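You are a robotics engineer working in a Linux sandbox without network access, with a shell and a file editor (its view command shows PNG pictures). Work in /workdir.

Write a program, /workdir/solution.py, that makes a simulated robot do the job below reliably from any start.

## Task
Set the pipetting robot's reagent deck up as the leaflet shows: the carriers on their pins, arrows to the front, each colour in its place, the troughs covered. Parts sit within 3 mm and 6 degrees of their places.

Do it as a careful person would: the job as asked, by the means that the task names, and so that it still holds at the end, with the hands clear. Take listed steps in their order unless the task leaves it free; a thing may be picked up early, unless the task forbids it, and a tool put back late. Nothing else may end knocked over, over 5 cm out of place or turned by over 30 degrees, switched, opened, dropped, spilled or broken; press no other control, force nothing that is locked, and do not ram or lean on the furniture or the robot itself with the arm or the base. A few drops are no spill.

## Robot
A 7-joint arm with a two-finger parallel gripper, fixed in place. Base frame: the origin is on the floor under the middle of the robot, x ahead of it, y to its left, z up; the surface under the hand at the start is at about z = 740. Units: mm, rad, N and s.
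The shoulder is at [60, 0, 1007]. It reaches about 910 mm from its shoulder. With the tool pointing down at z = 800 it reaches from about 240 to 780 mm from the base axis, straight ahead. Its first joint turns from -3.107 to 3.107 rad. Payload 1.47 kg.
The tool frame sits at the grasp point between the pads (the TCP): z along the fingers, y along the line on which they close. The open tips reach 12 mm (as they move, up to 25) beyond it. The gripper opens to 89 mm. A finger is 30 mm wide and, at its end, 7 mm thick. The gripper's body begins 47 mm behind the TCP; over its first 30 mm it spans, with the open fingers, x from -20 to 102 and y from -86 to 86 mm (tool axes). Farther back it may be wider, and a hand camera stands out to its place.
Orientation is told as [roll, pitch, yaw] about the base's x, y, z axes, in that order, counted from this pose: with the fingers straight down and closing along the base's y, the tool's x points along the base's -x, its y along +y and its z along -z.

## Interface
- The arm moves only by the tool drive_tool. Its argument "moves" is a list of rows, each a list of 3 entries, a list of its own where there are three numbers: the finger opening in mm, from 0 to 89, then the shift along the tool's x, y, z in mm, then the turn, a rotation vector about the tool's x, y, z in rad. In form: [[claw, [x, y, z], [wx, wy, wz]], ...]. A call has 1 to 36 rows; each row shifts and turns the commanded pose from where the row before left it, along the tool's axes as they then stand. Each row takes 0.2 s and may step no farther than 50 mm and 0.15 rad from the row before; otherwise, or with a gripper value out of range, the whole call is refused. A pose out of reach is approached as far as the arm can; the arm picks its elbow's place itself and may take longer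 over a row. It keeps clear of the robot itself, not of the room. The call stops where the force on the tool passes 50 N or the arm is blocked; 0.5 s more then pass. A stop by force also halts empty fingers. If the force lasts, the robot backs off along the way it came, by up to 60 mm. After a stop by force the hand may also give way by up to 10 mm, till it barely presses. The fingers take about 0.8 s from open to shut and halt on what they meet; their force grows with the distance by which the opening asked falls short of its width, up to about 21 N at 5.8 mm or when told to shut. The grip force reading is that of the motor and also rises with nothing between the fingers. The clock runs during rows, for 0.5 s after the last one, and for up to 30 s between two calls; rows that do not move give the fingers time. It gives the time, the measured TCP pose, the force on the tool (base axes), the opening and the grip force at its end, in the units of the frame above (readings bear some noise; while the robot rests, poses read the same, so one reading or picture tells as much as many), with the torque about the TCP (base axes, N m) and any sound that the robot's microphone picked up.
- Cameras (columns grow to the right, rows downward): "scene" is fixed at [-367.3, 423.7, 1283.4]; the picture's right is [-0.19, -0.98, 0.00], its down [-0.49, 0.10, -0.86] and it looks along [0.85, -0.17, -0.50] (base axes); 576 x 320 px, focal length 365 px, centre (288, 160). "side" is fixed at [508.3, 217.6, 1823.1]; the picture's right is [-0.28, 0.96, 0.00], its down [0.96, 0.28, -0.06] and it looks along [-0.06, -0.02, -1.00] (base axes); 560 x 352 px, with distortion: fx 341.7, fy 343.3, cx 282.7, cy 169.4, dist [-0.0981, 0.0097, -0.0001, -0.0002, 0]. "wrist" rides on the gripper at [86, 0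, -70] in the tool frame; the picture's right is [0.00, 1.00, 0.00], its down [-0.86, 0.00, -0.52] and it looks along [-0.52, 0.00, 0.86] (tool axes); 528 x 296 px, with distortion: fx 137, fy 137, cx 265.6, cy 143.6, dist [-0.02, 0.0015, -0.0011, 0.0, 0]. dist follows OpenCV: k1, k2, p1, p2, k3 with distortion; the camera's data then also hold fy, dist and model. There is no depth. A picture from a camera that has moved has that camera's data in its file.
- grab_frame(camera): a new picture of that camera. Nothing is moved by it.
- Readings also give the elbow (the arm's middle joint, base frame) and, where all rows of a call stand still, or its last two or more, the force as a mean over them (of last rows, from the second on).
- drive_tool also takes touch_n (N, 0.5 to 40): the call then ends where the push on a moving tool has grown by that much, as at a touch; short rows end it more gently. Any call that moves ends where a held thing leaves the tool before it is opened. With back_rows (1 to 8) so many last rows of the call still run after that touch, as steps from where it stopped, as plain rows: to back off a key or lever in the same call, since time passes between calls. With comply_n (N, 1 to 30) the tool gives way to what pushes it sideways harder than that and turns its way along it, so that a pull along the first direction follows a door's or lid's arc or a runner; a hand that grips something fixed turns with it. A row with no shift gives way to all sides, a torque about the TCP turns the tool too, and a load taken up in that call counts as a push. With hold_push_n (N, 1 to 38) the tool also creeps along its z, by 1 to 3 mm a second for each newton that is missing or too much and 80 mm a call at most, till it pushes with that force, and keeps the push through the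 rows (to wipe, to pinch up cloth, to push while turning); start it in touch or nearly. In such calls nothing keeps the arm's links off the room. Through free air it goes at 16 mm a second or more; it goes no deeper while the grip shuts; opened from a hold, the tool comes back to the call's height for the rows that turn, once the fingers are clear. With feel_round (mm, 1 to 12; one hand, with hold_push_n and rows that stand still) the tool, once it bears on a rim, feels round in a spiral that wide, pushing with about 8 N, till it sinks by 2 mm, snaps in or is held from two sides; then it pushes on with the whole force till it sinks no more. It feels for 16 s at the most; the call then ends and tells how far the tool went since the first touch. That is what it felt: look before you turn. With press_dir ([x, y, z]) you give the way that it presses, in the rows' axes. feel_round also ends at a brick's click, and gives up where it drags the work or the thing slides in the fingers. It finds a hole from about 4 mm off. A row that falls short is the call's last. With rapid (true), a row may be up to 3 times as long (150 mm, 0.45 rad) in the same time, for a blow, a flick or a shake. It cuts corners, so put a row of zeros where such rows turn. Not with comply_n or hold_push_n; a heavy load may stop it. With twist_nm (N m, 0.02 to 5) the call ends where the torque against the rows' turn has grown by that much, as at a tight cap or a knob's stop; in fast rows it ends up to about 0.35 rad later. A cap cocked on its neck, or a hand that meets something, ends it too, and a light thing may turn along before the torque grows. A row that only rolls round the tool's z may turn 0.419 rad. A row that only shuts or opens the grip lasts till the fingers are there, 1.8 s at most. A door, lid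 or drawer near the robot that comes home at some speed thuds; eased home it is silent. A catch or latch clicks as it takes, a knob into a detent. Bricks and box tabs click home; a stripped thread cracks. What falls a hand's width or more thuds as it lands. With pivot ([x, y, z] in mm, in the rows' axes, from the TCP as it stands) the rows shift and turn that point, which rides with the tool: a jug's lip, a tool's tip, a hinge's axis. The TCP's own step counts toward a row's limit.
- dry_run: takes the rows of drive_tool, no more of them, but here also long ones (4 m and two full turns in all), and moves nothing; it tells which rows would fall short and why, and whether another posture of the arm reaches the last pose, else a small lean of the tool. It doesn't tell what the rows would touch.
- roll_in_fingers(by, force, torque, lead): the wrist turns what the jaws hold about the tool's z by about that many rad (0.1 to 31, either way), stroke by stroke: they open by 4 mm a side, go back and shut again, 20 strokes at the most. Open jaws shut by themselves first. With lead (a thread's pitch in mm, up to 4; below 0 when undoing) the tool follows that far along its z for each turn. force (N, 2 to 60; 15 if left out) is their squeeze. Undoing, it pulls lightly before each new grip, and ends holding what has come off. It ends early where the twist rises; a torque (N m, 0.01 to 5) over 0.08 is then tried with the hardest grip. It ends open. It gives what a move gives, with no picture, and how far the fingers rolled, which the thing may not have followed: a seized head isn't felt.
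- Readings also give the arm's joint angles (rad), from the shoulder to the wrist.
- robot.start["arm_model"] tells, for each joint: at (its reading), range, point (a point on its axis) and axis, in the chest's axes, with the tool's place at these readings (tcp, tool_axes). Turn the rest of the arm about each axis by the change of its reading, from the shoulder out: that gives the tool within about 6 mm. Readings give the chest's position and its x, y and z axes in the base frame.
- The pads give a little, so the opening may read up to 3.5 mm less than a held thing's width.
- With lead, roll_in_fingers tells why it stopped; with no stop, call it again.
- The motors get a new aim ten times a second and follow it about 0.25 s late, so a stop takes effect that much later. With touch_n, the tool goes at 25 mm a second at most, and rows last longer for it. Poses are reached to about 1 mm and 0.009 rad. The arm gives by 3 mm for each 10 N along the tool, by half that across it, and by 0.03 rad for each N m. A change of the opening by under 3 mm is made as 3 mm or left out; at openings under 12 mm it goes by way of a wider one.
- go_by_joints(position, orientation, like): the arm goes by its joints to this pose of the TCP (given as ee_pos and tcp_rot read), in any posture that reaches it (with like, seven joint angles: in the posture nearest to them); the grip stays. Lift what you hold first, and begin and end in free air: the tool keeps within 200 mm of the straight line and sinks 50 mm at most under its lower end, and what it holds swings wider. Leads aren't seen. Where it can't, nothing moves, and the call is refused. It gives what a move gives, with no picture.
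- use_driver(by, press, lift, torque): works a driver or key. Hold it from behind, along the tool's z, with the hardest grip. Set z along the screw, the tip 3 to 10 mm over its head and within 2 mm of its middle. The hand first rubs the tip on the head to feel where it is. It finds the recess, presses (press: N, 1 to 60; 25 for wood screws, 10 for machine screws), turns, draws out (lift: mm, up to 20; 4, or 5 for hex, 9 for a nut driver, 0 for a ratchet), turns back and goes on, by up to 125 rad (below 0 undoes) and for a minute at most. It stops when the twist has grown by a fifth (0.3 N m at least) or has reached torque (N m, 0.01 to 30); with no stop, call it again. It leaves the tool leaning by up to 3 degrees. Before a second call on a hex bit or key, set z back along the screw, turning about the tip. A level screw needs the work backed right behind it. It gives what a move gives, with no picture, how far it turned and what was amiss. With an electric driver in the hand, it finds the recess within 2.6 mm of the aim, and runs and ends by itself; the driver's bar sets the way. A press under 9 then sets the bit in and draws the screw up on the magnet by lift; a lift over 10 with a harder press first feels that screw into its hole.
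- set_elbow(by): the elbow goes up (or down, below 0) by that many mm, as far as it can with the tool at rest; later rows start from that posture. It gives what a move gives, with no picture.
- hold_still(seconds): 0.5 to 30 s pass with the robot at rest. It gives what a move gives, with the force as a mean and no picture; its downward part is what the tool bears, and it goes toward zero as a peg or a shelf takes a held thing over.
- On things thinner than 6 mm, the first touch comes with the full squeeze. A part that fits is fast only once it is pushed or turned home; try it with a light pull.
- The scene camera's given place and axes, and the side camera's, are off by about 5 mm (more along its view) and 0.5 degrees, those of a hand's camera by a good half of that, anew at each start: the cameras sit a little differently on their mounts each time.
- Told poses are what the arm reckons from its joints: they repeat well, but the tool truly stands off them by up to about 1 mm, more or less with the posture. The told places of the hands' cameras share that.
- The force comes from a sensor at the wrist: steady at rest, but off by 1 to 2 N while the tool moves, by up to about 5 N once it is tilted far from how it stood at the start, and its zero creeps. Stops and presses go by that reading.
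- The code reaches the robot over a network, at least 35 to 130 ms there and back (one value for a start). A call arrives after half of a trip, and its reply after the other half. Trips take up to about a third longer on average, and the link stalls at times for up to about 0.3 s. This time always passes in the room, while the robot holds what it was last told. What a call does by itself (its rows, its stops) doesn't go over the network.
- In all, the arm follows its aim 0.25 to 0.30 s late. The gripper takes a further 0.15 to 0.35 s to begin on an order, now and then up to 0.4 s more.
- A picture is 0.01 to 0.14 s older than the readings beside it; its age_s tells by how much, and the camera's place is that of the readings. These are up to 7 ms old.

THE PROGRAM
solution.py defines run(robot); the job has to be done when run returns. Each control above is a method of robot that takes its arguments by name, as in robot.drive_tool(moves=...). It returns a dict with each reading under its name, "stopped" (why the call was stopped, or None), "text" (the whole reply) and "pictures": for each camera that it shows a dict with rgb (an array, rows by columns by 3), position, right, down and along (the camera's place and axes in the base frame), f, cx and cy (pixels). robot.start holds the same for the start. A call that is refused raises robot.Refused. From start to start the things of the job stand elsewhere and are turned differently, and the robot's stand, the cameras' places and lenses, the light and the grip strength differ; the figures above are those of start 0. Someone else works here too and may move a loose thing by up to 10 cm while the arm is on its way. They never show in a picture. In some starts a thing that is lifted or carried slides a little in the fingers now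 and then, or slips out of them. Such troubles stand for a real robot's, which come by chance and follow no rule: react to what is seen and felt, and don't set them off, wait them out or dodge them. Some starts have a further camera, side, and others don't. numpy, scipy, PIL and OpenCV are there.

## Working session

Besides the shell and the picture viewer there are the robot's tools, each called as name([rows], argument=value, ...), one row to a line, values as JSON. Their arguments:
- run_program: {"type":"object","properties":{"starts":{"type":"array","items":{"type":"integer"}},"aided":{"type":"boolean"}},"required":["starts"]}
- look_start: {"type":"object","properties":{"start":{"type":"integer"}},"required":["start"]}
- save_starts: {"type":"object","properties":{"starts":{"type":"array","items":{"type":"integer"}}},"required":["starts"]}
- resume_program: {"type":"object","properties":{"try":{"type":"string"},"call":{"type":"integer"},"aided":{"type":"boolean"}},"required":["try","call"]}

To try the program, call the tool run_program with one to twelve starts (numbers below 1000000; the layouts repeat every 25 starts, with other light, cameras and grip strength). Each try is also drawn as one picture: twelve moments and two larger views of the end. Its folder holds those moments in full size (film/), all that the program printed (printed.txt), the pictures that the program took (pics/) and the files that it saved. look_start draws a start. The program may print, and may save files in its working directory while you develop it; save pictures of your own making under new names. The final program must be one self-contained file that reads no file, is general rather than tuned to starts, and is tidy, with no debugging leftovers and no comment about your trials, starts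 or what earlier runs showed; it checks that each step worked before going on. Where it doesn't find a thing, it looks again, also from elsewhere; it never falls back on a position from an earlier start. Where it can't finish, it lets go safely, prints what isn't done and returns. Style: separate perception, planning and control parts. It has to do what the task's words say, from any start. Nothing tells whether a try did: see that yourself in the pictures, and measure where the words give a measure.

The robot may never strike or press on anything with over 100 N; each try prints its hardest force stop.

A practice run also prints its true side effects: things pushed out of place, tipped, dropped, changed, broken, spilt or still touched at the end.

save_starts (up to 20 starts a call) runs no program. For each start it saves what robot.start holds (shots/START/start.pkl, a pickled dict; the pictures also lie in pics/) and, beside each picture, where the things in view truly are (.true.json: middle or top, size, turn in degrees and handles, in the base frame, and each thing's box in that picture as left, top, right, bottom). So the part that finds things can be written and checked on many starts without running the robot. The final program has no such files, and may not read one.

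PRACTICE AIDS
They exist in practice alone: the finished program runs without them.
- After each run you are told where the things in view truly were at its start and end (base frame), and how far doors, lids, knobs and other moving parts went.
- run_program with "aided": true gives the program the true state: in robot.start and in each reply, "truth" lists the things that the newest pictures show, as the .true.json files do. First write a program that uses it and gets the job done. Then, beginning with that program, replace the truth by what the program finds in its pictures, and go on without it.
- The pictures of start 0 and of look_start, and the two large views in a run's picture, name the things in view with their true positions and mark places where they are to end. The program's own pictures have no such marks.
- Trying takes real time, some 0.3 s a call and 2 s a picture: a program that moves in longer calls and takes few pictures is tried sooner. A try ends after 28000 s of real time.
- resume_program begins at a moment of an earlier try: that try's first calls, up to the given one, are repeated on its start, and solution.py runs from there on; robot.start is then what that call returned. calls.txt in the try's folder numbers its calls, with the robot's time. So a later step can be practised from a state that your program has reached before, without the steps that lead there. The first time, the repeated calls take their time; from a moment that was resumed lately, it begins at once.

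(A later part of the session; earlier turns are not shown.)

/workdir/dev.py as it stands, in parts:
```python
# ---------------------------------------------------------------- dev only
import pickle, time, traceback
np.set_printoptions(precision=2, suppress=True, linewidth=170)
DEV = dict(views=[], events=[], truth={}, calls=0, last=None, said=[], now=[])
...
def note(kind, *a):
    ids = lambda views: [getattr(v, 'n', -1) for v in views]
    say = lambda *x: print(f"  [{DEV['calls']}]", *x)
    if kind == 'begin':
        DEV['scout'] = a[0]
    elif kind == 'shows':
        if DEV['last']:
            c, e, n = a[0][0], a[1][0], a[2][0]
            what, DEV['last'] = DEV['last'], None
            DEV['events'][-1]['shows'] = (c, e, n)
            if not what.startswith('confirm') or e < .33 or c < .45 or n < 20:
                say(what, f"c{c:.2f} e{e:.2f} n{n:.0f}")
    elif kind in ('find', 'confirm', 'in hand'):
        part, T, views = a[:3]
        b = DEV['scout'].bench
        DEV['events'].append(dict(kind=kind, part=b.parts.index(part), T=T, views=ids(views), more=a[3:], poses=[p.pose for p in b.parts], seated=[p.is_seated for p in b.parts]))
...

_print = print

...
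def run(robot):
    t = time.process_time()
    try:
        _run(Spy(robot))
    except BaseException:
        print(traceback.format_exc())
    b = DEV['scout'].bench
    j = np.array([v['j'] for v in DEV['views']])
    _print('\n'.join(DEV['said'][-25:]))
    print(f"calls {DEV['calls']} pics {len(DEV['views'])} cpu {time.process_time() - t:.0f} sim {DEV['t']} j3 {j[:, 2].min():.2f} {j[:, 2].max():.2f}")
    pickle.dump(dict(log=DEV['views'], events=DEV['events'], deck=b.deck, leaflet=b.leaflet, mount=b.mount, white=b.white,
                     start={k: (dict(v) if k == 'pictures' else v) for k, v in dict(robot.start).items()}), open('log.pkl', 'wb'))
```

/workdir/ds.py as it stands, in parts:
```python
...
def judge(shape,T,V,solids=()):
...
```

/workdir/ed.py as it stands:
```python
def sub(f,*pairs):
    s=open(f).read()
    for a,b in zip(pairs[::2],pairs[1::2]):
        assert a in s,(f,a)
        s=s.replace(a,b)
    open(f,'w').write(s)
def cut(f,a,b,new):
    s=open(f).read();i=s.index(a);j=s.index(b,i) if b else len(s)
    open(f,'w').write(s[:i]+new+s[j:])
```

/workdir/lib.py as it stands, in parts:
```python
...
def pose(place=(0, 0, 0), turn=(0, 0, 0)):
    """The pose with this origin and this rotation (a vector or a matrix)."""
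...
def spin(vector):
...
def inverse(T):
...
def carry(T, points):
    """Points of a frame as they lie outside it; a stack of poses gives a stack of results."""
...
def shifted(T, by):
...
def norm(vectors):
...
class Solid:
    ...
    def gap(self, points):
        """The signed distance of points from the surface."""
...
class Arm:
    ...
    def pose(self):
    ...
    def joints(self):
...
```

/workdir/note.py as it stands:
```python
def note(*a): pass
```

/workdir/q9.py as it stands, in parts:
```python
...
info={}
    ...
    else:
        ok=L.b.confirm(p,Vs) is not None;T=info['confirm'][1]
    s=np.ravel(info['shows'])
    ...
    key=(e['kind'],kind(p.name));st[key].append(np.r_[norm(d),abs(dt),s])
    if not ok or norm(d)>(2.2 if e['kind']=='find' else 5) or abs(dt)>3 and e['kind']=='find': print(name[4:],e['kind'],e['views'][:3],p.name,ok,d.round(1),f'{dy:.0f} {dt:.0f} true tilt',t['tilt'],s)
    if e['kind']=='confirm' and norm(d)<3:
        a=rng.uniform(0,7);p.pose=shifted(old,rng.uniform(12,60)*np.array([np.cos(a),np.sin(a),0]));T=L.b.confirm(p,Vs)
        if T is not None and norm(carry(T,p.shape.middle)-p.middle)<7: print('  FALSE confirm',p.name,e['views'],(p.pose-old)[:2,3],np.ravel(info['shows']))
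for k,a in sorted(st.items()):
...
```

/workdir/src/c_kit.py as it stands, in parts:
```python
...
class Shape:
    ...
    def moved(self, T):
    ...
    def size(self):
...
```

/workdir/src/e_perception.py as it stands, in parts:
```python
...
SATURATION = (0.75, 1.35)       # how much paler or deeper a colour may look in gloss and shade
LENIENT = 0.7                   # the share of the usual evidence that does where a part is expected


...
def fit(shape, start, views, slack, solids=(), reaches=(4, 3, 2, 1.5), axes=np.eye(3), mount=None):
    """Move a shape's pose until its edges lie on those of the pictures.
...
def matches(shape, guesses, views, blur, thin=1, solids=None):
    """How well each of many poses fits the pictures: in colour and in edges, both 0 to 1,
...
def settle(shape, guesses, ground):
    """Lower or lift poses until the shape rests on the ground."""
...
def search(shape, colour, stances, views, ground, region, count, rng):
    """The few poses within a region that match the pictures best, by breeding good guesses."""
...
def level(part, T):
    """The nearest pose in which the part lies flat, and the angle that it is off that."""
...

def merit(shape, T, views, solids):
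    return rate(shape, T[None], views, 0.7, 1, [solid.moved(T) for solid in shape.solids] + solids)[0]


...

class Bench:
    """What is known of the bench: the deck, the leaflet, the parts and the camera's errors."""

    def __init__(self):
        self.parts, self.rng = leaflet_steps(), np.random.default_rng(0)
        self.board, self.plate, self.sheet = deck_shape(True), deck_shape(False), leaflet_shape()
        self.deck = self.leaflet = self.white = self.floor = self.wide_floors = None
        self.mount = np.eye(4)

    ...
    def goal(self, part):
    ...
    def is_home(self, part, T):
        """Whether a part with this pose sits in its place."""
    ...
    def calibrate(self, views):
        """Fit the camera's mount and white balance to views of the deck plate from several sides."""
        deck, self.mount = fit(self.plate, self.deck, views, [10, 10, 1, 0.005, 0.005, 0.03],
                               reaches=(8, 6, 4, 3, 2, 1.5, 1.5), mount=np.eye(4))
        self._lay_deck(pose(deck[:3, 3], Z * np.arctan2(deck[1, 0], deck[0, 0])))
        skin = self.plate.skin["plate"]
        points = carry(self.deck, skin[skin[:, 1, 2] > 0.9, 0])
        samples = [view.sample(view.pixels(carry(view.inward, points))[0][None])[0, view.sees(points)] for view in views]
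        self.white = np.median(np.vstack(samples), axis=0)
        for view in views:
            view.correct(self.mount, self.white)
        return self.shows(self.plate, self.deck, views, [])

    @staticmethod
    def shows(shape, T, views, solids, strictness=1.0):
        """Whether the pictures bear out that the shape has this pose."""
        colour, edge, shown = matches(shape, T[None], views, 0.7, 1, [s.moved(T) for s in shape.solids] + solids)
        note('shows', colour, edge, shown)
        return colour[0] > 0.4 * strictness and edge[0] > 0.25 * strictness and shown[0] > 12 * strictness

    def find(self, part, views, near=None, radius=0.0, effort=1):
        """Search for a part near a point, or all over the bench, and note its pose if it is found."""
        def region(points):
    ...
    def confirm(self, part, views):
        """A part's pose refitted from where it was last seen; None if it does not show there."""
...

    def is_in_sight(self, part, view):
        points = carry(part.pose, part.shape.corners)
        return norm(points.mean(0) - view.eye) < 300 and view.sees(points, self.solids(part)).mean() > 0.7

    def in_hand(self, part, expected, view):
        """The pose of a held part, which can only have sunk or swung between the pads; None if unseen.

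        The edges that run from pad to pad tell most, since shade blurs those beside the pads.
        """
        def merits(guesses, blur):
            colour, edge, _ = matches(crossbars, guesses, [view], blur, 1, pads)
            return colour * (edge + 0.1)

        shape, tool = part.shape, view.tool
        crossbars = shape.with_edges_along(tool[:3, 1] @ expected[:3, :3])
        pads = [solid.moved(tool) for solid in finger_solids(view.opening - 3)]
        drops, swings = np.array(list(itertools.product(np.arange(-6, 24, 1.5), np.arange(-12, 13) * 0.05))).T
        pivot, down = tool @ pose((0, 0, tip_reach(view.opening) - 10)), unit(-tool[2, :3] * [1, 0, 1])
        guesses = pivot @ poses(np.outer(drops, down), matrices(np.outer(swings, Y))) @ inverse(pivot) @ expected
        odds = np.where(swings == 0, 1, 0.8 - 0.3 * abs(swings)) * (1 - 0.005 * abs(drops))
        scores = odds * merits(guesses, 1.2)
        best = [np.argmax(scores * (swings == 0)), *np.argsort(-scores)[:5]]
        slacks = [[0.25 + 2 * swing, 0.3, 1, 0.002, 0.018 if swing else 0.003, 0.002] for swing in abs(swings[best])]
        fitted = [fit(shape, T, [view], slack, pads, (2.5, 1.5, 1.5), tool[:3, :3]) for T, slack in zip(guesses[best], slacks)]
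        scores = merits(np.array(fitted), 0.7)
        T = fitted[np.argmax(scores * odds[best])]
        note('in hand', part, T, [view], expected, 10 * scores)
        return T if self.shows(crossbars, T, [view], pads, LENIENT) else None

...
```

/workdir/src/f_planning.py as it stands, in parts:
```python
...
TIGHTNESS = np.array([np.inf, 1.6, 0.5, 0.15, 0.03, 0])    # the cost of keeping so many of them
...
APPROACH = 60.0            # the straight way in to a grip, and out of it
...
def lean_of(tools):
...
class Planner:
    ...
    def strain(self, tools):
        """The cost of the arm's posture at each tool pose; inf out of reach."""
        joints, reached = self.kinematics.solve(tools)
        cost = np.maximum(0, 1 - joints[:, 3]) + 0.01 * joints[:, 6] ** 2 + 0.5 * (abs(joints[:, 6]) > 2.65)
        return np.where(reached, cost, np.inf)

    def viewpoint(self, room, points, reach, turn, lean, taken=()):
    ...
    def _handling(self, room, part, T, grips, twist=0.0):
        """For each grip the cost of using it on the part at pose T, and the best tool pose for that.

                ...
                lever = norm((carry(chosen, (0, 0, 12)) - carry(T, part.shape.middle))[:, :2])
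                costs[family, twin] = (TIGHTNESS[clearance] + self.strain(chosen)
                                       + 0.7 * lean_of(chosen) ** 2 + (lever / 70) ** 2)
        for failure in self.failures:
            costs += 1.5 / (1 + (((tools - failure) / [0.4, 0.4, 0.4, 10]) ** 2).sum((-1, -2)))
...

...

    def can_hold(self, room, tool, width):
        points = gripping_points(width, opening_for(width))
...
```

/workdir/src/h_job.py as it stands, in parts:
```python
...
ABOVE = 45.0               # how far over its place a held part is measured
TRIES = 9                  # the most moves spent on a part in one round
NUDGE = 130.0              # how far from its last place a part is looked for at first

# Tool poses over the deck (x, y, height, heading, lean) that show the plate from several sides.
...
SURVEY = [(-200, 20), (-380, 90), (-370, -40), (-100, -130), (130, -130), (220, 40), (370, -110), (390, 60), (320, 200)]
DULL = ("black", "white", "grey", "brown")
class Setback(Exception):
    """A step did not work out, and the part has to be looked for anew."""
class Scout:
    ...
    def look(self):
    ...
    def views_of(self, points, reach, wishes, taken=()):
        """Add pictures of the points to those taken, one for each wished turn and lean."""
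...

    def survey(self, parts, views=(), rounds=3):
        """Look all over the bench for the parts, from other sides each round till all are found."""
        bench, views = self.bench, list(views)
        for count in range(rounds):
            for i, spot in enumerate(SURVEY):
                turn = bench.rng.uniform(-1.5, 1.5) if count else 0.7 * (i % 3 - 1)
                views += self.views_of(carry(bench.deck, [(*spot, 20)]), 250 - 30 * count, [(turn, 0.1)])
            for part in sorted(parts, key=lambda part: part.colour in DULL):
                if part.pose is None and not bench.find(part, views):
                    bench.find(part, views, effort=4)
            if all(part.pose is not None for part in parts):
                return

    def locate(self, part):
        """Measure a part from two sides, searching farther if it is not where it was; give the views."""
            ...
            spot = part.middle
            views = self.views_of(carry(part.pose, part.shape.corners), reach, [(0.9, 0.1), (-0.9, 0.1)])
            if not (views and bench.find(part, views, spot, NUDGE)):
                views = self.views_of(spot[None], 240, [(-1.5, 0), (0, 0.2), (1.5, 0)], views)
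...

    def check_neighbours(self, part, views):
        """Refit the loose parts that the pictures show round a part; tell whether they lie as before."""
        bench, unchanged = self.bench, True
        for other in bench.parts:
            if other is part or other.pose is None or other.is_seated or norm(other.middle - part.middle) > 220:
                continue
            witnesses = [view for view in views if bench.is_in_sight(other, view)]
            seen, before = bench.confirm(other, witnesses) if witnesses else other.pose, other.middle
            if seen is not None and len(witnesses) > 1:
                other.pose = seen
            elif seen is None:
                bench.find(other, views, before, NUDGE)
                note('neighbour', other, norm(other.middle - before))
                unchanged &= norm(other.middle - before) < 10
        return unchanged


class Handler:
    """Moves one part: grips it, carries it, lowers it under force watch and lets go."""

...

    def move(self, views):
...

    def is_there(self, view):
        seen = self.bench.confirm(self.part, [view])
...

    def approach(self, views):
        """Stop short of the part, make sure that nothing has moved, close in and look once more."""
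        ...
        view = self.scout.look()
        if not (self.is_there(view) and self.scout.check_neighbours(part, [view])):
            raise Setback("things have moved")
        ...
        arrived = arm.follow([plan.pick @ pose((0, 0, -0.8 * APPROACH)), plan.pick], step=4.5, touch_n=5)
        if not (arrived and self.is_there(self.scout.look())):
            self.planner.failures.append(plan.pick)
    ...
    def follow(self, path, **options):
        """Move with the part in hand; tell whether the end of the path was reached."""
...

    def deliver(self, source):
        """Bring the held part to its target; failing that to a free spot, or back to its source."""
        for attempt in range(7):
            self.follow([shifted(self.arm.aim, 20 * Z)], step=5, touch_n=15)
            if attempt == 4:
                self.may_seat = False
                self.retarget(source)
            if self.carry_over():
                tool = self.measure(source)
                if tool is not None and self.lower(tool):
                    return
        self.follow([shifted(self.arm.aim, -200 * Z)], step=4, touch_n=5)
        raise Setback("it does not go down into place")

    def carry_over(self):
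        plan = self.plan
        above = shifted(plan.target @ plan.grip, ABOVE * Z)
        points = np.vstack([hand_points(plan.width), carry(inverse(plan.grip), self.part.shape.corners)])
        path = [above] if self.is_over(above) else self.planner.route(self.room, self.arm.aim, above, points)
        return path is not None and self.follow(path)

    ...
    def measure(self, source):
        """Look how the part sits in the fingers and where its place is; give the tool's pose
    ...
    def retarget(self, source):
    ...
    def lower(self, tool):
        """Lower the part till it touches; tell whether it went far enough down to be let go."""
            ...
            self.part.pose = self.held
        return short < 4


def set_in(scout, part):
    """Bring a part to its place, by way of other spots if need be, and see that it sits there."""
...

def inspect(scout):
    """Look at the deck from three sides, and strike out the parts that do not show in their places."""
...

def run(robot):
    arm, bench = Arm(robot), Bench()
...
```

```bash
cd /workdir && export OMP_NUM_THREADS=1 OPENBLAS_NUM_THREADS=1 && python - <<'E'
from ed import *
# ---- perception
cut('src/e_perception.py','def merit(','class Bench','''def judge(shape, T, views, solids):
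    """How well one pose fits the pictures in colour and in edges, and how many edges it shows."""
    return np.ravel(matches(shape, T[None], views, 0.7, 1, [solid.moved(T) for solid in shape.solids] + solids))


def shows(shape, T, views, solids, strictness=1.0):
    """Whether the pictures bear out that the shape has this pose."""
    evidence = judge(shape, T, views, solids)
    note('shows', evidence)
    return (evidence > strictness * ENOUGH).all()


def refine(part, T, views, solids, ground, reaches=(4, 3, 2, 1.5)):
    """Fit a part's pose.  It is taken to lie level unless it clearly tilts, as on an edge it may."""
    shape, can_yaw = part.shape, part.symmetry > 0 or abs(T[2, 2]) < 0.5
    free = fit(shape, T, views, [5, 5, 5, 0.15, 0.15, 0.15 * bool(part.symmetry)], solids, reaches, T[:3, :3])
    flat, angle = level(part, free)
    slack = [5, 5, 5, 0, 0, 0.1 * can_yaw]
    if angle * shape.size.max() < 3.5:
        return fit(shape, flat, views, slack, solids, (1.5, 1.5))
    flat = fit(shape, settle(shape, flat[None], ground)[0], views, slack, solids, reaches)
    doubt = 1.05 if np.ptp(ground(carry(free, shape.corners))) > 2 else 1.3
    as_flat, as_free = (judge(shape, T, views, solids)[:2].prod() for T in (flat, free))
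    return flat if doubt * as_flat > as_free else free


''')
sub('src/e_perception.py','LENIENT = 0.7                   # the share of the usual evidence that does where a part is expected\n',
'''ENOUGH = np.array([0.42, 0.27, 12])     # the least colour match, edge match and number of edges
LENIENT = 0.6                   # the share of that which does where a part is expected
NUDGE = 130.0                   # how far from its last place a part is looked for at first
''','return self.shows(self.plate, self.deck, views, [])','return shows(self.plate, self.deck, views, [])',
'return T if self.shows(crossbars,','return T if shows(crossbars,')
cut('src/e_perception.py','    @staticmethod\n    def shows','    def is_in_sight','''    def _best_fit(self, part, views, near, radius, effort):
        def region(points):
            x, y, _ = np.moveaxis(carry(inverse(self.deck), points), -1, 0)
            inside = (abs(x) < 580) & (y > -230) & (y < 400)
            return inside if near is None else inside & (norm((points - near)[..., :2]) < radius)

        def worth(T):
            colour, edge, shown = judge(part.shape, T, views, solids)
            return colour * (edge + 0.05) * np.sqrt(shown) * (0.8 if level(part, T)[1] > 0.01 else 1)

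        solids, ground = self.solids(part), self.ground(part)
        found = search(part.shape, part.colour, part.stances, views, ground, region, 3000 * effort, self.rng)[:3]
        found += [] if part.pose is None else [part.pose]
        best = max((refine(part, T, views, solids, ground) for T in found), key=worth, default=None)
        if best is not None and part.symmetry == 1:
            best = max(best, refine(part, best @ spin(Z * np.pi), views, solids, ground), key=worth)
        if near is not None and part.can_be_seated and region(self.goal(part)[:3, 3]):
            home = fit(part.shape, self.goal(part), views, [0.6, 0.6, 0.1, 0, 0, 0.01], solids, (2.5, 1.5))
            note('home', part, home, best, worth)
            best = home if best is None or worth(home) > 0.85 * worth(best) else best
        note('find', part, best, views)
        return best

    def find(self, part, views, near=None, radius=NUDGE, effort=1):
        """Search for a part near a point, or all over the bench, and note its pose if it is found."""
        best = self._best_fit(part, views, near, radius, effort)
        if best is None or not shows(part.shape, best, views, self.solids(part)):
            return False
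        part.pose = best
        return True

    def is_there(self, part, views):
        """Whether the pictures show a part where it was last seen; in doubt, rival poses are sought."""
        def is_near(T, within):
            return T is not None and norm(carry(T, part.shape.middle) - part.middle) < within

        solids = self.solids(part)
        seen = fit(part.shape, part.pose, views, [4, 4, 0.5, 0.01, 0.01, 0.03 * bool(part.symmetry)], solids, (3, 2, 1.5))
        note('confirm', part, seen, views)
        if shows(part.shape, seen, views, solids, 1.15):
            return is_near(seen, 4.5)
        best = self._best_fit(part, views, part.middle, NUDGE, 1)
        return is_near(best, 9) and shows(part.shape, best, views, solids, LENIENT)

''')
# ---- planning
sub('src/f_planning.py','''        cost = np.maximum(0, 1 - joints[:, 3]) + 0.01 * joints[:, 6] ** 2 + 0.5 * (abs(joints[:, 6]) > 2.65)
        return np.where(reached, cost, np.inf)
''','''        elbow, wrist, roll = joints[:, 3], joints[:, 5], abs(joints[:, 6])
        cost = np.maximum(0, 1 - elbow) + 3 * np.maximum(0, elbow - 2.65) + 4 * np.maximum(0, 0.3 - wrist)
        return np.where(reached, cost + 0.01 * roll ** 2 + 0.5 * (roll > 2.65), np.inf)
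''','''                costs[family, twin] = (TIGHTNESS[clearance] + self.strain(chosen)
                                       + 0.7 * lean_of(chosen) ** 2 + (lever / 70) ** 2)
''','''                cost, free = TIGHTNESS[clearance] + 0.7 * lean_of(chosen) ** 2 + (lever / 70) ** 2, clearance > 0
                if free.any():
                    hover = chosen[free] @ pose((0, 0, -APPROACH))
                    cost[free] += np.max([self.strain(way) for way in (chosen[free], hover, shifted(hover, 60 * Z))], axis=0)
                costs[family, twin] = cost
''','''    def can_hold(self''','''    def in_the_way(self, part, T, margin):
        """The other loose parts within a margin of a part at pose T or above it, nearest first."""
        path = [solid.moved(shifted(T, up * Z)) for solid in part.shape.solids for up in (0, 20, 40, 60)]
        gaps = {other: min(solid.gap(carry(other.pose, other.shape.hull)).min() for solid in path)
                for other in self.bench.parts if other is not part and other.pose is not None and not other.is_seated}
        return sorted((other for other, gap in gaps.items() if gap < margin), key=gaps.get)

    def can_hold(self''')
# ---- job
sub('src/h_job.py','NUDGE = 130.0              # how far from its last place a part is looked for at first\n','',
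'[(0.9, 0.1), (-0.9, 0.1)])','[(0.9, -0.2), (-0.9, -0.2)])','bench.find(part, views, spot, NUDGE))','bench.find(part, views, spot))')
cut('src/h_job.py','    def check_neighbours','class Handler','''    def check_neighbours(self, part, views):
        """Check the loose parts that the pictures show round a part; tell whether they lie as before."""
        bench, unchanged = self.bench, True
        for other in bench.parts:
            if other is part or other.pose is None or other.is_seated or norm(other.middle - part.middle) > 220:
                continue
            witnesses, before = [view for view in views if bench.is_in_sight(other, view)], other.middle
            if witnesses and not bench.is_there(other, witnesses):
                bench.find(other, views, before)
                note('neighbour', other, norm(other.middle - before))
                unchanged &= norm(other.middle - before) < 10
        return unchanged


''')
cut('src/h_job.py','    def is_there(self, view)','    def approach','')
sub('src/h_job.py','self.is_there(view) and','self.bench.is_there(part, [view]) and','self.is_there(self.scout.look())','self.bench.is_there(part, [self.scout.look()])')
cut('src/h_job.py','    def deliver','    def carry_over','''    def deliver(self, source):
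        """Bring the held part to its target; failing that to a free spot, or back to its source."""
        misfits = 0
        for _ in range(8):
            self.follow([shifted(self.arm.aim, 20 * Z)], step=5, touch_n=15)
            if misfits >= 2:
                self.may_seat, misfits = False, 0
                self.retarget(source)
            if not self.carry_over():
                misfits += 1
            elif (tool := self.measure(source)) is None:
                misfits += 0.5
            elif self.lower(tool):
                return
            else:
                misfits += 1
        self.follow([shifted(self.arm.aim, -200 * Z)], step=4, touch_n=5)
        raise Setback("it does not go down into place")

''')
sub('src/h_job.py','''        return short < 4
''','''        return short < (4 if self.plan.is_seat else 20)
''')
cut('src/h_job.py','def set_in','def inspect','''def clear_away(scout, parts):
    """Move the first of the parts that can be gripped to a free spot; tell whether there was one."""
    for part in parts:
        views = scout.locate(part)
        handler = Handler(scout, part, may_seat=False)
        if handler.plan is not None:
            handler.move(views)
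            scout.locate(part)
            return True
    return False


def set_in(scout, part):
    """Bring a part to its place, by way of other spots if need be, and see that it sits there."""
    bench, planner = scout.bench, scout.planner
    for attempt in range(TRIES):
        try:
            if attempt % 5 == 4:
                scout.survey_anew()
            views = scout.locate(part)
            part.is_seated = bench.is_home(part, part.pose)
            if part.is_seated:
                part.pose = bench.goal(part)
                return
            if clear_away(scout, planner.in_the_way(part, bench.goal(part), 12)):
                continue
            handler = Handler(scout, part, may_seat=True)
            if handler.plan is not None:
                handler.move(views)
            elif not clear_away(scout, planner.in_the_way(part, part.pose, 70)):
                print(f"{part.name}: there is no way to grip it")
                return
        except Setback as setback:
            print(f"{part.name}: {setback}")
            if part.pose is None:
                return


''')
sub('src/h_job.py','TRIES = 9  ','TRIES = 12 ','''    def locate(self''','''    def survey_anew(self):
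        """Look for all the loose parts again; one that does not show keeps its last known pose."""
        loose = {part: part.pose for part in self.bench.parts if not part.is_seated}
        self.survey(list(loose), rounds=1)

    def locate(self''')
cut('src/h_job.py','    def survey(self','    def locate(self','''    def survey(self, parts, views=(), rounds=3):
        """Look all over the bench for the parts, from other sides each round till all are found."""
        bench, views = self.bench, list(views)
        missing = sorted(parts, key=lambda part: part.colour in DULL)
        for count in range(rounds):
            for i, spot in enumerate(SURVEY):
                turn = bench.rng.uniform(-1.5, 1.5) if count else 0.7 * (i % 3 - 1)
                views += self.views_of(carry(bench.deck, [(*spot, 20)]), 250 - 30 * count, [(turn, 0.1)])
            missing = [part for part in missing if not (bench.find(part, views) or bench.find(part, views, effort=4))]
            views = views[-len(SURVEY):]
            if not missing:
                return

''')
sub('src/h_job.py','scout.survey_anew()','scout.survey([other for other in bench.parts if not other.is_seated], rounds=1)')
# ---- dev
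sub('dev.py',"c, e, n = a[0][0], a[1][0], a[2][0]","c, e, n = a[0]")
cut('dev.py','_print = print','def run(robot)','''_print, _log = print, open('dev.txt', 'w')


def print(*a):
    if a and isinstance(a[0], str) and not a[0].startswith((' ', 'calls', '*', 'Trace')):
        DEV['said'].append(f"[{DEV['calls']}] {a[0]}")
    _print(*a, file=_log, flush=True)


''')
sub('dev.py',"print(traceback.format_exc())","_print(traceback.format_exc()[-900:])","_print('\\n'.join(DEV['said'][-25:]))","_print('; '.join(DEV['said'][-14:]))",
'''    print(f"calls {DEV['calls']}''','''    _print(f"rss {resource.getrusage(0).ru_maxrss / 1e3:.0f} calls {DEV['calls']}''','import pickle, time','import resource, pickle, time',"> 520","> 700")
sub('q9.py',"ok=L.b.confirm(p,Vs) is not None;T=info['confirm'][1]","ok=L.b.is_there(p,Vs);T=info['confirm'][1]",
"T=L.b.confirm(p,Vs)\n        if T is not None and norm(carry(T,p.shape.middle)-p.middle)<7:","T=0\n        if L.b.is_there(p,Vs):","else 5) or","else 3.5) or")
E
./build.sh lib; python q9.py . 011_start203 011_start205 > o1.txt & python q9.py . 011_start221 > o2.txt; wait; cat o1.txt o2.txt | grep -v "^('find"
```

```text
start203 find [75, 76] yellow vial True [ 0.1 -0.7  2.5] 0 0 true tilt 0 [ 0.82  0.59 52.  ]
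start205 confirm [24] vial carrier False [ -7.5 -28.3  -0.6] -4 0 true tilt 0 [  0.37  -0.08 128.  ]
start205 confirm [106] used tip cup True [ 2.1 -3.2 -0.2] -0 0 true tilt 0 [ 0.69  0.33 41.  ]
start205 confirm [110] used tip cup True [ 2.1 -3.  -0.2] -0 0 true tilt 0 [ 0.67  0.34 42.  ]
('confirm', 'dye vial') 85 err [0.7 1.3] c [0.49 0.59 0.73] e [0.32 0.38 0.46]
('confirm', 'pipette tip rack') 20 err [1.4 1.9] c [0.53 0.7  0.82] e [0.36 0.37 0.45]
('confirm', 'reagent trough') 18 err [0.8 1.1] c [0.62 0.65 0.76] e [0.37 0.41 0.56]
('confirm', 'tip carrier') 8 err [0.9 1.3] c [0.71 0.8  0.85] e [0.52 0.58 0.63]
('confirm', 'trough carrier') 4 err [0.6 0.7] c [0.83 0.83 0.84] e [0.53 0.53 0.55]
('confirm', 'trough lid') 18 err [0.8 1. ] c [0.74 0.77 0.85] e [0.41 0.44 0.51]
('confirm', 'used tip cup') 33 err [0.8 1.8] c [0.6  0.67 0.78] e [0.19 0.33 0.46]
('confirm', 'vial carrier') 7 err [ 0.7 12.4] c [0.37 0.6  0.9 ] e [-0.08  0.33  0.68]
212.6264955997467 385.044
start221 confirm [86] used tip cup False [0.8 0.8 0.1] 0 0 true tilt 0 [ 0.53  0.08 45.  ]
start221 find [86] used tip cup False [ 94.9 -18.7  43.1] -0 82 true tilt 0 [ 0.72  0.21 74.  ]
start221 confirm [112] tip rack True [-1.4 -0.   3.4] -1 12 true tilt 0 [ 0.71  0.39 56.  ]
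('confirm', 'dye vial') 28 err [1.2 1.5] c [0.59 0.61 0.78] e [0.35 0.39 0.48]
('confirm', 'pipette tip rack') 13 err [1.5 2.4] c [0.62 0.72 0.83] e [0.34 0.37 0.42]
('confirm', 'reagent trough') 9 err [1.2 1.3] c [0.59 0.61 0.73] e [0.43 0.48 0.58]
('confirm', 'tip carrier') 5 err [1.1 1.1] c [0.77 0.77 0.84] e [0.6  0.6  0.62]
('confirm', 'trough carrier') 2 err [0.9 1. ] c [0.79 0.8  0.82] e [0.49 0.5  0.54]
('confirm', 'trough lid') 11 err [1.3 2. ] c [0.69 0.75 0.88] e [0.36 0.42 0.48]
('confirm', 'used tip cup') 13 err [1.2 1.5] c [0.53 0.66 0.74] e [0.08 0.36 0.46]
('confirm', 'vial carrier') 5 err [1.  1.2] c [0.69 0.69 0.75] e [0.65 0.65 0.68]
102.49122714996338 329.036
```

```bash
cd /workdir && export OMP_NUM_THREADS=1 OPENBLAS_NUM_THREADS=1 && tail -18 p1.py; (python p1.py 0 1 2 3 4 5 6 7 8 9 10 11 12 > o1.txt 2>&1 & python p1.py 13 14 15 16 17 18 19 20 21 22 23 24 > o2.txt 2>&1; wait); cat o1.txt o2.txt | cut -c1-150 | head -90
```

```text
    lib.note=lambda k,*a: info.__setitem__(k,a)
    for n in map(int,sys.argv[1:]):
        sys.stdout.flush()
        st,b=true_bench(n);pl=Planner(Kinematics(st),b,camera_of(st));print('==',n)
        for p in b.parts:
            for k in range(4):
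                t0=time.time();room=Room(b,p);t1=time.time();plan=pl.transfer(room,p);t2=time.time()
                if plan is None: print('  NO PLAN',p.name);break
                put=plan.target@plan.grip
                held=np.vstack([hand_points(plan.width),carry(inverse(plan.grip),p.shape.corners)])
                r=pl.route(room,shifted(plan.pick,Z*60),shifted(put,Z*45),held);t3=time.time()
                v=pl.viewpoint(room,carry(p.pose,p.shape.corners),170,0,0);t4=time.time()
                _,_,tw,tk=info['transfer'];gc=plan.cost
                odd=not plan.is_seat or lean_of(plan.pick)>.01 or tk>.4 or r is None or v is None or tw
                if odd or len(sys.argv)==2:
                  print(f'  {p.name:24s} {"seat" if plan.is_seat else "PARK"} w{plan.width:.0f} lean {lean_of(plan.pick):.2f}->{lean_of(put):.2f} tw {tw} grip {plan.grip[:3,3]} take {tk:.2f} g {gc:.2f} {info["destination"][1][:4]} route {r and len(r)} view {v is not None} t {t1-t0:.1f} {t2-t1:.1f} {t3-t2:.1f} {t4-t3:.1f}')
                p.pose=plan.target
                if plan.is_seat: break
== 0
  vial carrier             seat w34 lean 0.00->0.00 tw 0 grip [ 0.    0.   26.65] take 1.85 g 1.85 [1.85] route 10 view True t 0.3 2.4 0.0 0.1
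  lid of the white trough  seat w12 lean 0.00->0.00 tw 0 grip [ 0.   0.  41.2] take 0.53 g 0.69 [0.69] route 15 view True t 0.3 0.3 0.0 0.1
  lid of the brown trough  seat w12 lean 0.00->0.00 tw 0 grip [ 0.   0.  41.2] take 0.53 g 0.70 [0.7] route 12 view True t 0.4 0.3 0.0 0.1
  yellow vial              seat w18 lean 0.26->0.26 tw 0 grip [ 0.   12.1  52.47] take 0.97 g 1.16 [1.16] route 28 view True t 0.3 5.4 0.0 0.1
  green vial               seat w18 lean 0.00->0.00 tw 0 grip [ 0.    0.   51.25] take 0.62 g 0.68 [0.68] route 7 view True t 0.4 0.3 0.0 0.1
  blue vial                seat w18 lean 0.26->0.26 tw 0 grip [ 0.   -0.88 56.98] take 0.35 g 0.60 [0.6] route 14 view True t 0.3 6.2 0.0 0.1
  used tip cup             seat w38 lean 0.26->0.26 tw 0 grip [ 0.   -0.28 51.21] take 0.31 g 0.57 [0.57] route 12 view True t 0.3 6.8 0.0 0.1
== 1
  trough carrier           PARK w40 lean 1.05->1.05 tw 0.5 grip [ 0.   49.43 31.61] take 5.28 g 10.79 [inf, 11.21, 10.79, 13.05] route 31 view True t 
  trough carrier           seat w40 lean 0.00->0.00 tw 0 grip [ 0.    0.   32.12] take 0.51 g 0.59 [0.59] route 15 view True t 0.4 0.4 0.0 0.1
  vial carrier             seat w34 lean 0.52->0.52 tw 0 grip [ -0.   -29.27  34.71] take 1.20 g 2.02 [2.02] route 16 view True t 0.3 2.0 0.0 0.1
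  tip carrier              seat w56 lean 0.00->0.00 tw 0 grip [ -0.   -13.    23.85] take 0.66 g 0.80 [0.8] route 13 view True t 0.4 0.5 0.0 0.1
  lid of the white trough  seat w12 lean 0.00->0.00 tw 0 grip [ 0.   0.  41.2] take 0.55 g 0.73 [0.73] route 24 view True t 0.3 0.2 0.0 0.1
  lid of the brown trough  seat w12 lean 0.00->0.00 tw 0 grip [ 0.   0.  41.2] take 0.56 g 0.87 [0.87] route 13 view True t 0.3 0.6 0.0 0.1
  red vial                 seat w18 lean 0.00->0.00 tw 0 grip [ 0.    0.   57.25] take 0.41 g 0.46 [0.46] route 8 view True t 0.3 0.2 0.0 0.1
  green vial               PARK w18 lean 0.00->0.00 tw 0 grip [ 0.  19.  30.5] take 0.48 g 4.68 [inf, 5.29, 10.27, 4.79] route 18 view True t 0.3 4.3 
  green vial               seat w18 lean 1.05->0.52 tw 0 grip [ 0.   18.97 51.35] take 0.35 g 2.66 [2.66] route 16 view True t 0.5 0.3 0.0 0.1
  blue vial                seat w18 lean 0.26->0.26 tw 0 grip [ 0.    7.97 60.25] take 0.46 g 0.90 [0.9] route 14 view True t 0.3 7.2 0.0 0.1
  used tip cup             seat w38 lean 0.26->0.26 tw 0 grip [ 0.    7.36 54.49] take 0.43 g 0.79 [0.79] route 12 view True t 0.4 6.5 0.0 0.1
== 2
  lid of the white trough  seat w12 lean 0.00->0.00 tw 0 grip [ 0.   0.  41.2] take 0.55 g 0.72 [0.72] route 10 view True t 0.3 0.3 0.0 0.1
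  lid of the brown trough  seat w12 lean 0.00->0.00 tw 0 grip [ 0.   0.  41.2] take 0.55 g 0.84 [0.84] route 12 view True t 0.4 0.6 0.0 0.1
  yellow vial              seat w18 lean 0.00->0.00 tw 0 grip [ 0.    0.   51.25] take 0.43 g 0.49 [0.49] route 7 view True t 0.3 0.2 0.0 0.1
  tip rack                 seat w58 lean 0.18->0.26 tw 0 grip [ 7.18 -0.   44.28] take 0.24 g 0.93 [0.93] route 14 view True t 0.3 1.8 0.0 0.1
== 3
  lid of the white trough  seat w12 lean 0.00->0.00 tw 0 grip [ 0.   0.  41.2] take 0.56 g 0.70 [0.7] route 16 view True t 0.3 0.3 0.0 0.1
  lid of the brown trough  seat w12 lean 0.26->0.26 tw 0 grip [ 0.   -6.51 40.81] take 0.90 g 1.39 [1.39] route 16 view True t 0.3 0.7 0.0 0.1
  yellow vial              seat w18 lean 0.26->0.26 tw 0 grip [ 0.   -0.88 56.98] take 0.31 g 0.57 [0.57] route 21 view True t 0.3 6.1 0.0 0.1
== 4
  lid of the white trough  seat w12 lean 0.00->0.00 tw 0 grip [-0.  -6.  41.2] take 0.70 g 1.08 [1.08] route 13 view True t 0.3 0.7 0.0 0.1
  lid of the brown trough  seat w12 lean 0.23->0.00 tw 0 grip [ 0.   6.  41.2] take 0.62 g 1.00 [1.0] route 14 view True t 0.3 0.8 0.0 0.1
  red vial                 seat w18 lean 0.79->0.79 tw 0 grip [  0.   -16.66  55.65] take 1.40 g 2.49 [2.49] route 43 view True t 0.4 4.6 0.1 0.1
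  blue vial                seat w18 lean 0.26->0.26 tw 0 grip [ 0.   -0.88 56.98] take 0.34 g 0.60 [0.6] route 17 view True t 0.4 6.2 0.0 0.1
== 5
  trough carrier           seat w40 lean 0.79->0.79 tw 0.25 grip [ -0.   -38.72  30.34] take 2.32 g 3.66 [3.66] route 14 view True t 0.5 7.6 0.0 0.1
  vial carrier             seat w34 lean 0.26->0.26 tw 0 grip [ 0.   -5.28 29.71] take 0.68 g 0.83 [0.83] route 15 view True t 0.4 2.2 0.0 0.1
  lid of the white trough  seat w26 lean 0.00->0.00 tw 0 grip [ 0.    0.   41.13] take 1.28 g 1.57 [1.57] route 16 view True t 0.4 0.8 0.0 0.1
  lid of the brown trough  seat w12 lean 0.26->0.26 tw 0 grip [ 0.    6.51 40.81] take 1.21 g 1.65 [1.65] route 15 view True t 0.4 0.7 0.0 0.1
  green vial               seat w18 lean 0.00->0.00 tw 0 grip [ 0.    0.   51.25] take 0.56 g 0.63 [0.63] route 13 view True t 0.3 0.3 0.0 0.1
  blue vial                seat w18 lean 0.26->0.26 tw 0 grip [ 0.   12.1  52.47] take 0.57 g 1.32 [1.32] route 13 view True t 0.4 7.6 0.0 0.1
  used tip cup             seat w38 lean 0.26->0.26 tw 0 grip [-0.    0.28 51.21] take 0.31 g 0.57 [0.57] route 9 view True t 0.4 8.6 0.0 0.1
== 6
  trough carrier           seat w40 lean 0.79->0.79 tw 0 grip [ -0.   -31.35  32.87] take 1.53 g 2.86 [2.86] route 15 view True t 0.5 1.8 0.0 0.1
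  vial carrier             seat w34 lean 0.26->0.26 tw 0 grip [ 0.   -5.28 29.71] take 0.42 g 0.55 [0.55] route 13 view True t 0.3 2.2 0.0 0.1
  lid of the white trough  seat w12 lean 0.00->0.00 tw 0 grip [ 0.   0.  41.2] take 0.59 g 0.77 [0.77] route 31 view True t 0.3 0.3 0.0 0.1
  lid of the brown trough  seat w12 lean 0.27->0.26 tw 0 grip [ 0.    6.51 40.81] take 1.51 g 1.96 [1.96] route 14 view True t 0.3 0.6 0.0 0.1
  red vial                 seat w18 lean 0.52->0.52 tw 0 grip [-0.    6.32 53.45] take 0.49 g 0.98 [0.98] route 13 view True t 0.4 7.4 0.0 0.1
  green vial               seat w18 lean 0.26->0.26 tw 0 grip [ 0.    6.68 55.42] take 0.31 g 0.55 [0.55] route 13 view True t 0.3 7.1 0.0 0.1
  blue vial                seat w18 lean 0.26->0.26 tw 0 grip [ 0.   12.1  52.47] take 0.60 g 1.39 [1.39] route 15 view True t 0.3 6.8 0.0 0.1
  used tip cup             seat w38 lean 0.00->0.00 tw 0 grip [ 0.   -0.   51.35] take 0.57 g 0.68 [0.68] route 7 view True t 0.4 0.3 0.0 0.1
  tip rack                 seat w58 lean 0.00->0.00 tw 0 grip [-6.    0.   41.47] take 1.80 g 2.30 [2.3] route 34 view True t 0.3 1.9 0.1 0.1
== 7
  white trough             seat w58 lean 0.26->0.26 tw 0 grip [-7.58  0.   48.27] take 0.15 g 0.89 [0.89] route 10 view True t 0.4 2.1 0.0 0.1
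  lid of the white trough  seat w12 lean 0.26->0.26 tw 0 grip [ 0.    6.51 40.81] take 0.87 g 1.30 [1.3] route 9 view True t 0.4 0.6 0.0 0.1
  lid of the brown trough  seat w26 lean 0.26->0.26 tw 0 grip [-6.03  0.   39.  ] take 3.05 g 4.18 [4.18] route 32 view True t 0.3 1.7 0.0 0.1
  red vial                 seat w18 lean 0.26->0.26 tw 0 grip [ 0.    6.68 55.42] take 0.27 g 0.55 [0.55] route 10 view True t 0.3 8.7 0.0 0.1
  tip rack                 seat w58 lean 0.12->0.26 tw 0 grip [-7.18  0.   44.28] take 0.21 g 0.88 [0.88] route 25 view True t 0.3 2.6 0.0 0.1
== 8
  lid of the white trough  seat w26 lean 0.26->0.26 tw 0 grip [ 0.23  0.   40.55] take 1.27 g 1.75 [1.75] route 22 view True t 0.4 0.8 0.0 0.1
  lid of the brown trough  seat w12 lean 0.00->0.00 tw 0 grip [ 0.   0.  41.2] take 0.54 g 0.71 [0.71] route 15 view True t 0.4 0.3 0.0 0.1
  red vial                 seat w18 lean 0.00->0.00 tw 0 grip [ 0.    0.   57.25] take 0.56 g 0.61 [0.61] route 7 view True t 0.3 0.3 0.0 0.1
  green vial               seat w18 lean 0.00->0.00 tw 0 grip [ 0.    0.   51.25] take 0.41 g 0.47 [0.47] route 19 view True t 0.4 0.3 0.0 0.1
  used tip cup             seat w38 lean 0.26->0.26 tw 0 grip [ 0.   -7.36 54.49] take 0.39 g 0.70 [0.7] route 21 view True t 0.3 7.6 0.0 0.1
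== 9
  vial carrier             seat w34 lean 0.00->0.00 tw 0 grip [ 0.   13.   26.65] take 0.50 g 0.57 [0.57] route 11 view True t 0.4 0.4 0.0 0.1
  brown trough             seat w28 lean 0.26->0.26 tw 0 grip [ -0.   -14.99  52.77] take 0.18 g 1.21 [1.21] route 11 view True t 0.4 1.8 0.0 0.1
  lid of the white trough  seat w12 lean 0.77->0.00 tw 0 grip [ 0.   0.  41.2] take 2.55 g 2.87 [2.87] route 14 view True t 0.4 1.1 0.0 0.1
  lid of the brown trough  seat w12 lean 0.00->0.00 tw 0 grip [ 0.   0.  41.2] take 0.56 g 0.72 [0.72] route 13 view True t 0.3 0.3 0.0 0.1
  yellow vial              seat w18 lean 0.26->0.26 tw 0 grip [ 0.   -0.88 56.98] take 0.37 g 0.67 [0.67] route 16 view True t 0.3 7.3 0.0 0.1
  used tip cup             seat w38 lean 0.26->0.26 tw 0 grip [ 0.   -0.28 51.21] take 0.32 g 0.57 [0.57] route 11 view True t 0.3 6.7 0.0 0.1
  tip rack                 seat w44 lean 0.26->0.26 tw 0 grip [ 0.   -1.53 46.39] take 0.21 g 0.88 [0.88] route 13 view True t 0.3 2.3 0.0 0.1
== 10
  lid of the white trough  seat w12 lean 0.00->0.00 tw 0 grip [ 0.   0.  41.2] take 0.57 g 0.74 [0.74] route 16 view True t 0.3 0.3 0.0 0.1
  lid of the brown trough  seat w12 lean 0.00->0.00 tw 0 grip [ 0.   0.  41.2] take 0.54 g 0.71 [0.71] route 13 view True t 0.3 0.3 0.0 0.1
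  tip rack                 seat w58 lean 0.26->0.26 tw 0 grip [-7.18  0.   44.28] take 0.22 g 0.92 [0.92] route 13 view True t 0.3 2.3 0.0 0.1
== 11
  tip carrier              seat w56 lean 0.00->0.00 tw 0 grip [ 0.    0.   29.85] take 0.87 g 0.93 [0.93] route 10 view True t 0.3 2.1 0.0 0.1
  lid of the white trough  seat w12 lean 0.00->0.00 tw 0 grip [ 0.   0.  41.2] take 0.56 g 0.72 [0.72] route 10 view True t 0.3 0.2 0.0 0.1
  lid of the brown trough  seat w12 lean 0.00->0.00 tw 0 grip [ 0.   0.  41.2] take 0.53 g 0.69 [0.69] route 12 view True t 0.3 0.3 0.0 0.1
  green vial               seat w18 lean 0.52->0.52 tw 0 grip [  0.   -16.22  58.59] take 0.67 g 1.72 [1.72] route 39 view True t 0.3 6.0 0.1 0.1
  blue vial                seat w18 lean 0.26->0.26 tw 0 grip [ 0.   -0.88 56.98] take 0.31 g 0.57 [0.57] route 12 view True t 0.4 6.6 0.0 0.1
  used tip cup             seat w38 lean 0.26->0.00 tw 0 grip [ 0.   -0.   51.35] take 0.27 g 0.44 [0.44] route 11 view True t 0.3 6.6 0.0 0.1
== 12
  lid of the white trough  seat w12 lean 0.03->0.26 tw 0 grip [ 0.    6.51 40.81] take 0.66 g 1.14 [1.14] route 9 view True t 0.4 0.7 0.0 0.1
  lid of the brown trough  seat w12 lean 0.00->0.00 tw 0 grip [ 0.   0.  41.2] take 0.54 g 0.71 [0.71] route 15 view True t 0.3 0.3 0.0 0.1
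  red vial                 seat w18 lean 0.26->0.26 tw 0 grip [ -0.   -12.1   52.47] take 0.49 g 0.97 [0.97] route 18 view True t 0.4 7.1 0.0 0.1
  green vial               seat w18 lean 0.26->0.26 tw 0 grip [ 0.   -0.88 56.98] take 0.31 g 0.57 [0.57] route 14 view True t 0.3 7.7 0.0 0.1
  used tip cup             seat w38 lean 0.16->0.26 tw 0 grip [ 0.   -0.28 51.21] take 0.30 g 0.57 [0.57] route 13 view True t 0.4 7.5 0.0 0.1
  tip rack                 seat w58 lean 0.45->0.52 tw 0 grip [-16.18   0.    45.52] take 0.41 g 1.54 [1.54] route 38 view True t 0.5 1.9 0.0 0.1
```

```bash
cd /workdir; grep -nE "NO PLAN|route None|PARK" o2.txt | head -30; wc -l src/*; cat build.sh; ls runs | tail
```

```text
26:  trough carrier           PARK w40 lean 0.52->1.05 tw 0 grip [ -0.   -27.51 -11.65] take 0.86 g 7.17 [inf, 12.82, 16.28, 7.17] route 22 view True t 0.5 28.4 0.0 0.1
33:  lid of the white trough  PARK w12 lean 0.28->0.52 tw 0 grip [ 0.   -6.94 40.52] take 1.00 g 3.56 [3.6, 4.34, 6.61, 3.69] route 27 view True t 0.3 3.1 0.1 0.1
47:  trough carrier           PARK w40 lean 0.00->0.00 tw 0 grip [ 0.    0.   26.12] take 0.25 g 2.12 [4.2, 2.12, 4.11, 2.12] route 25 view True t 0.6 10.4 0.0 0.1
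   19 src/a_head.py
  129 src/b_geom.py
  255 src/c_kit.py
   85 src/d_body.py
  522 src/e_perception.py
  311 src/f_planning.py
   71 src/g_control.py
  320 src/h_job.py
 1712 total
#!/bin/bash
# ./build.sh [extra dev file] -> solution.py ; ./build.sh lib -> lib.py
cd /workdir
if [ "$1" = lib ]; then cat src/*.py note.py > lib.py; else cat src/*.py $1 > solution.py; fi
008_start115
008_start116
008_start121
008_start123
009_start122
010_start22
011_start200
011_start203
011_start205
011_start221
```

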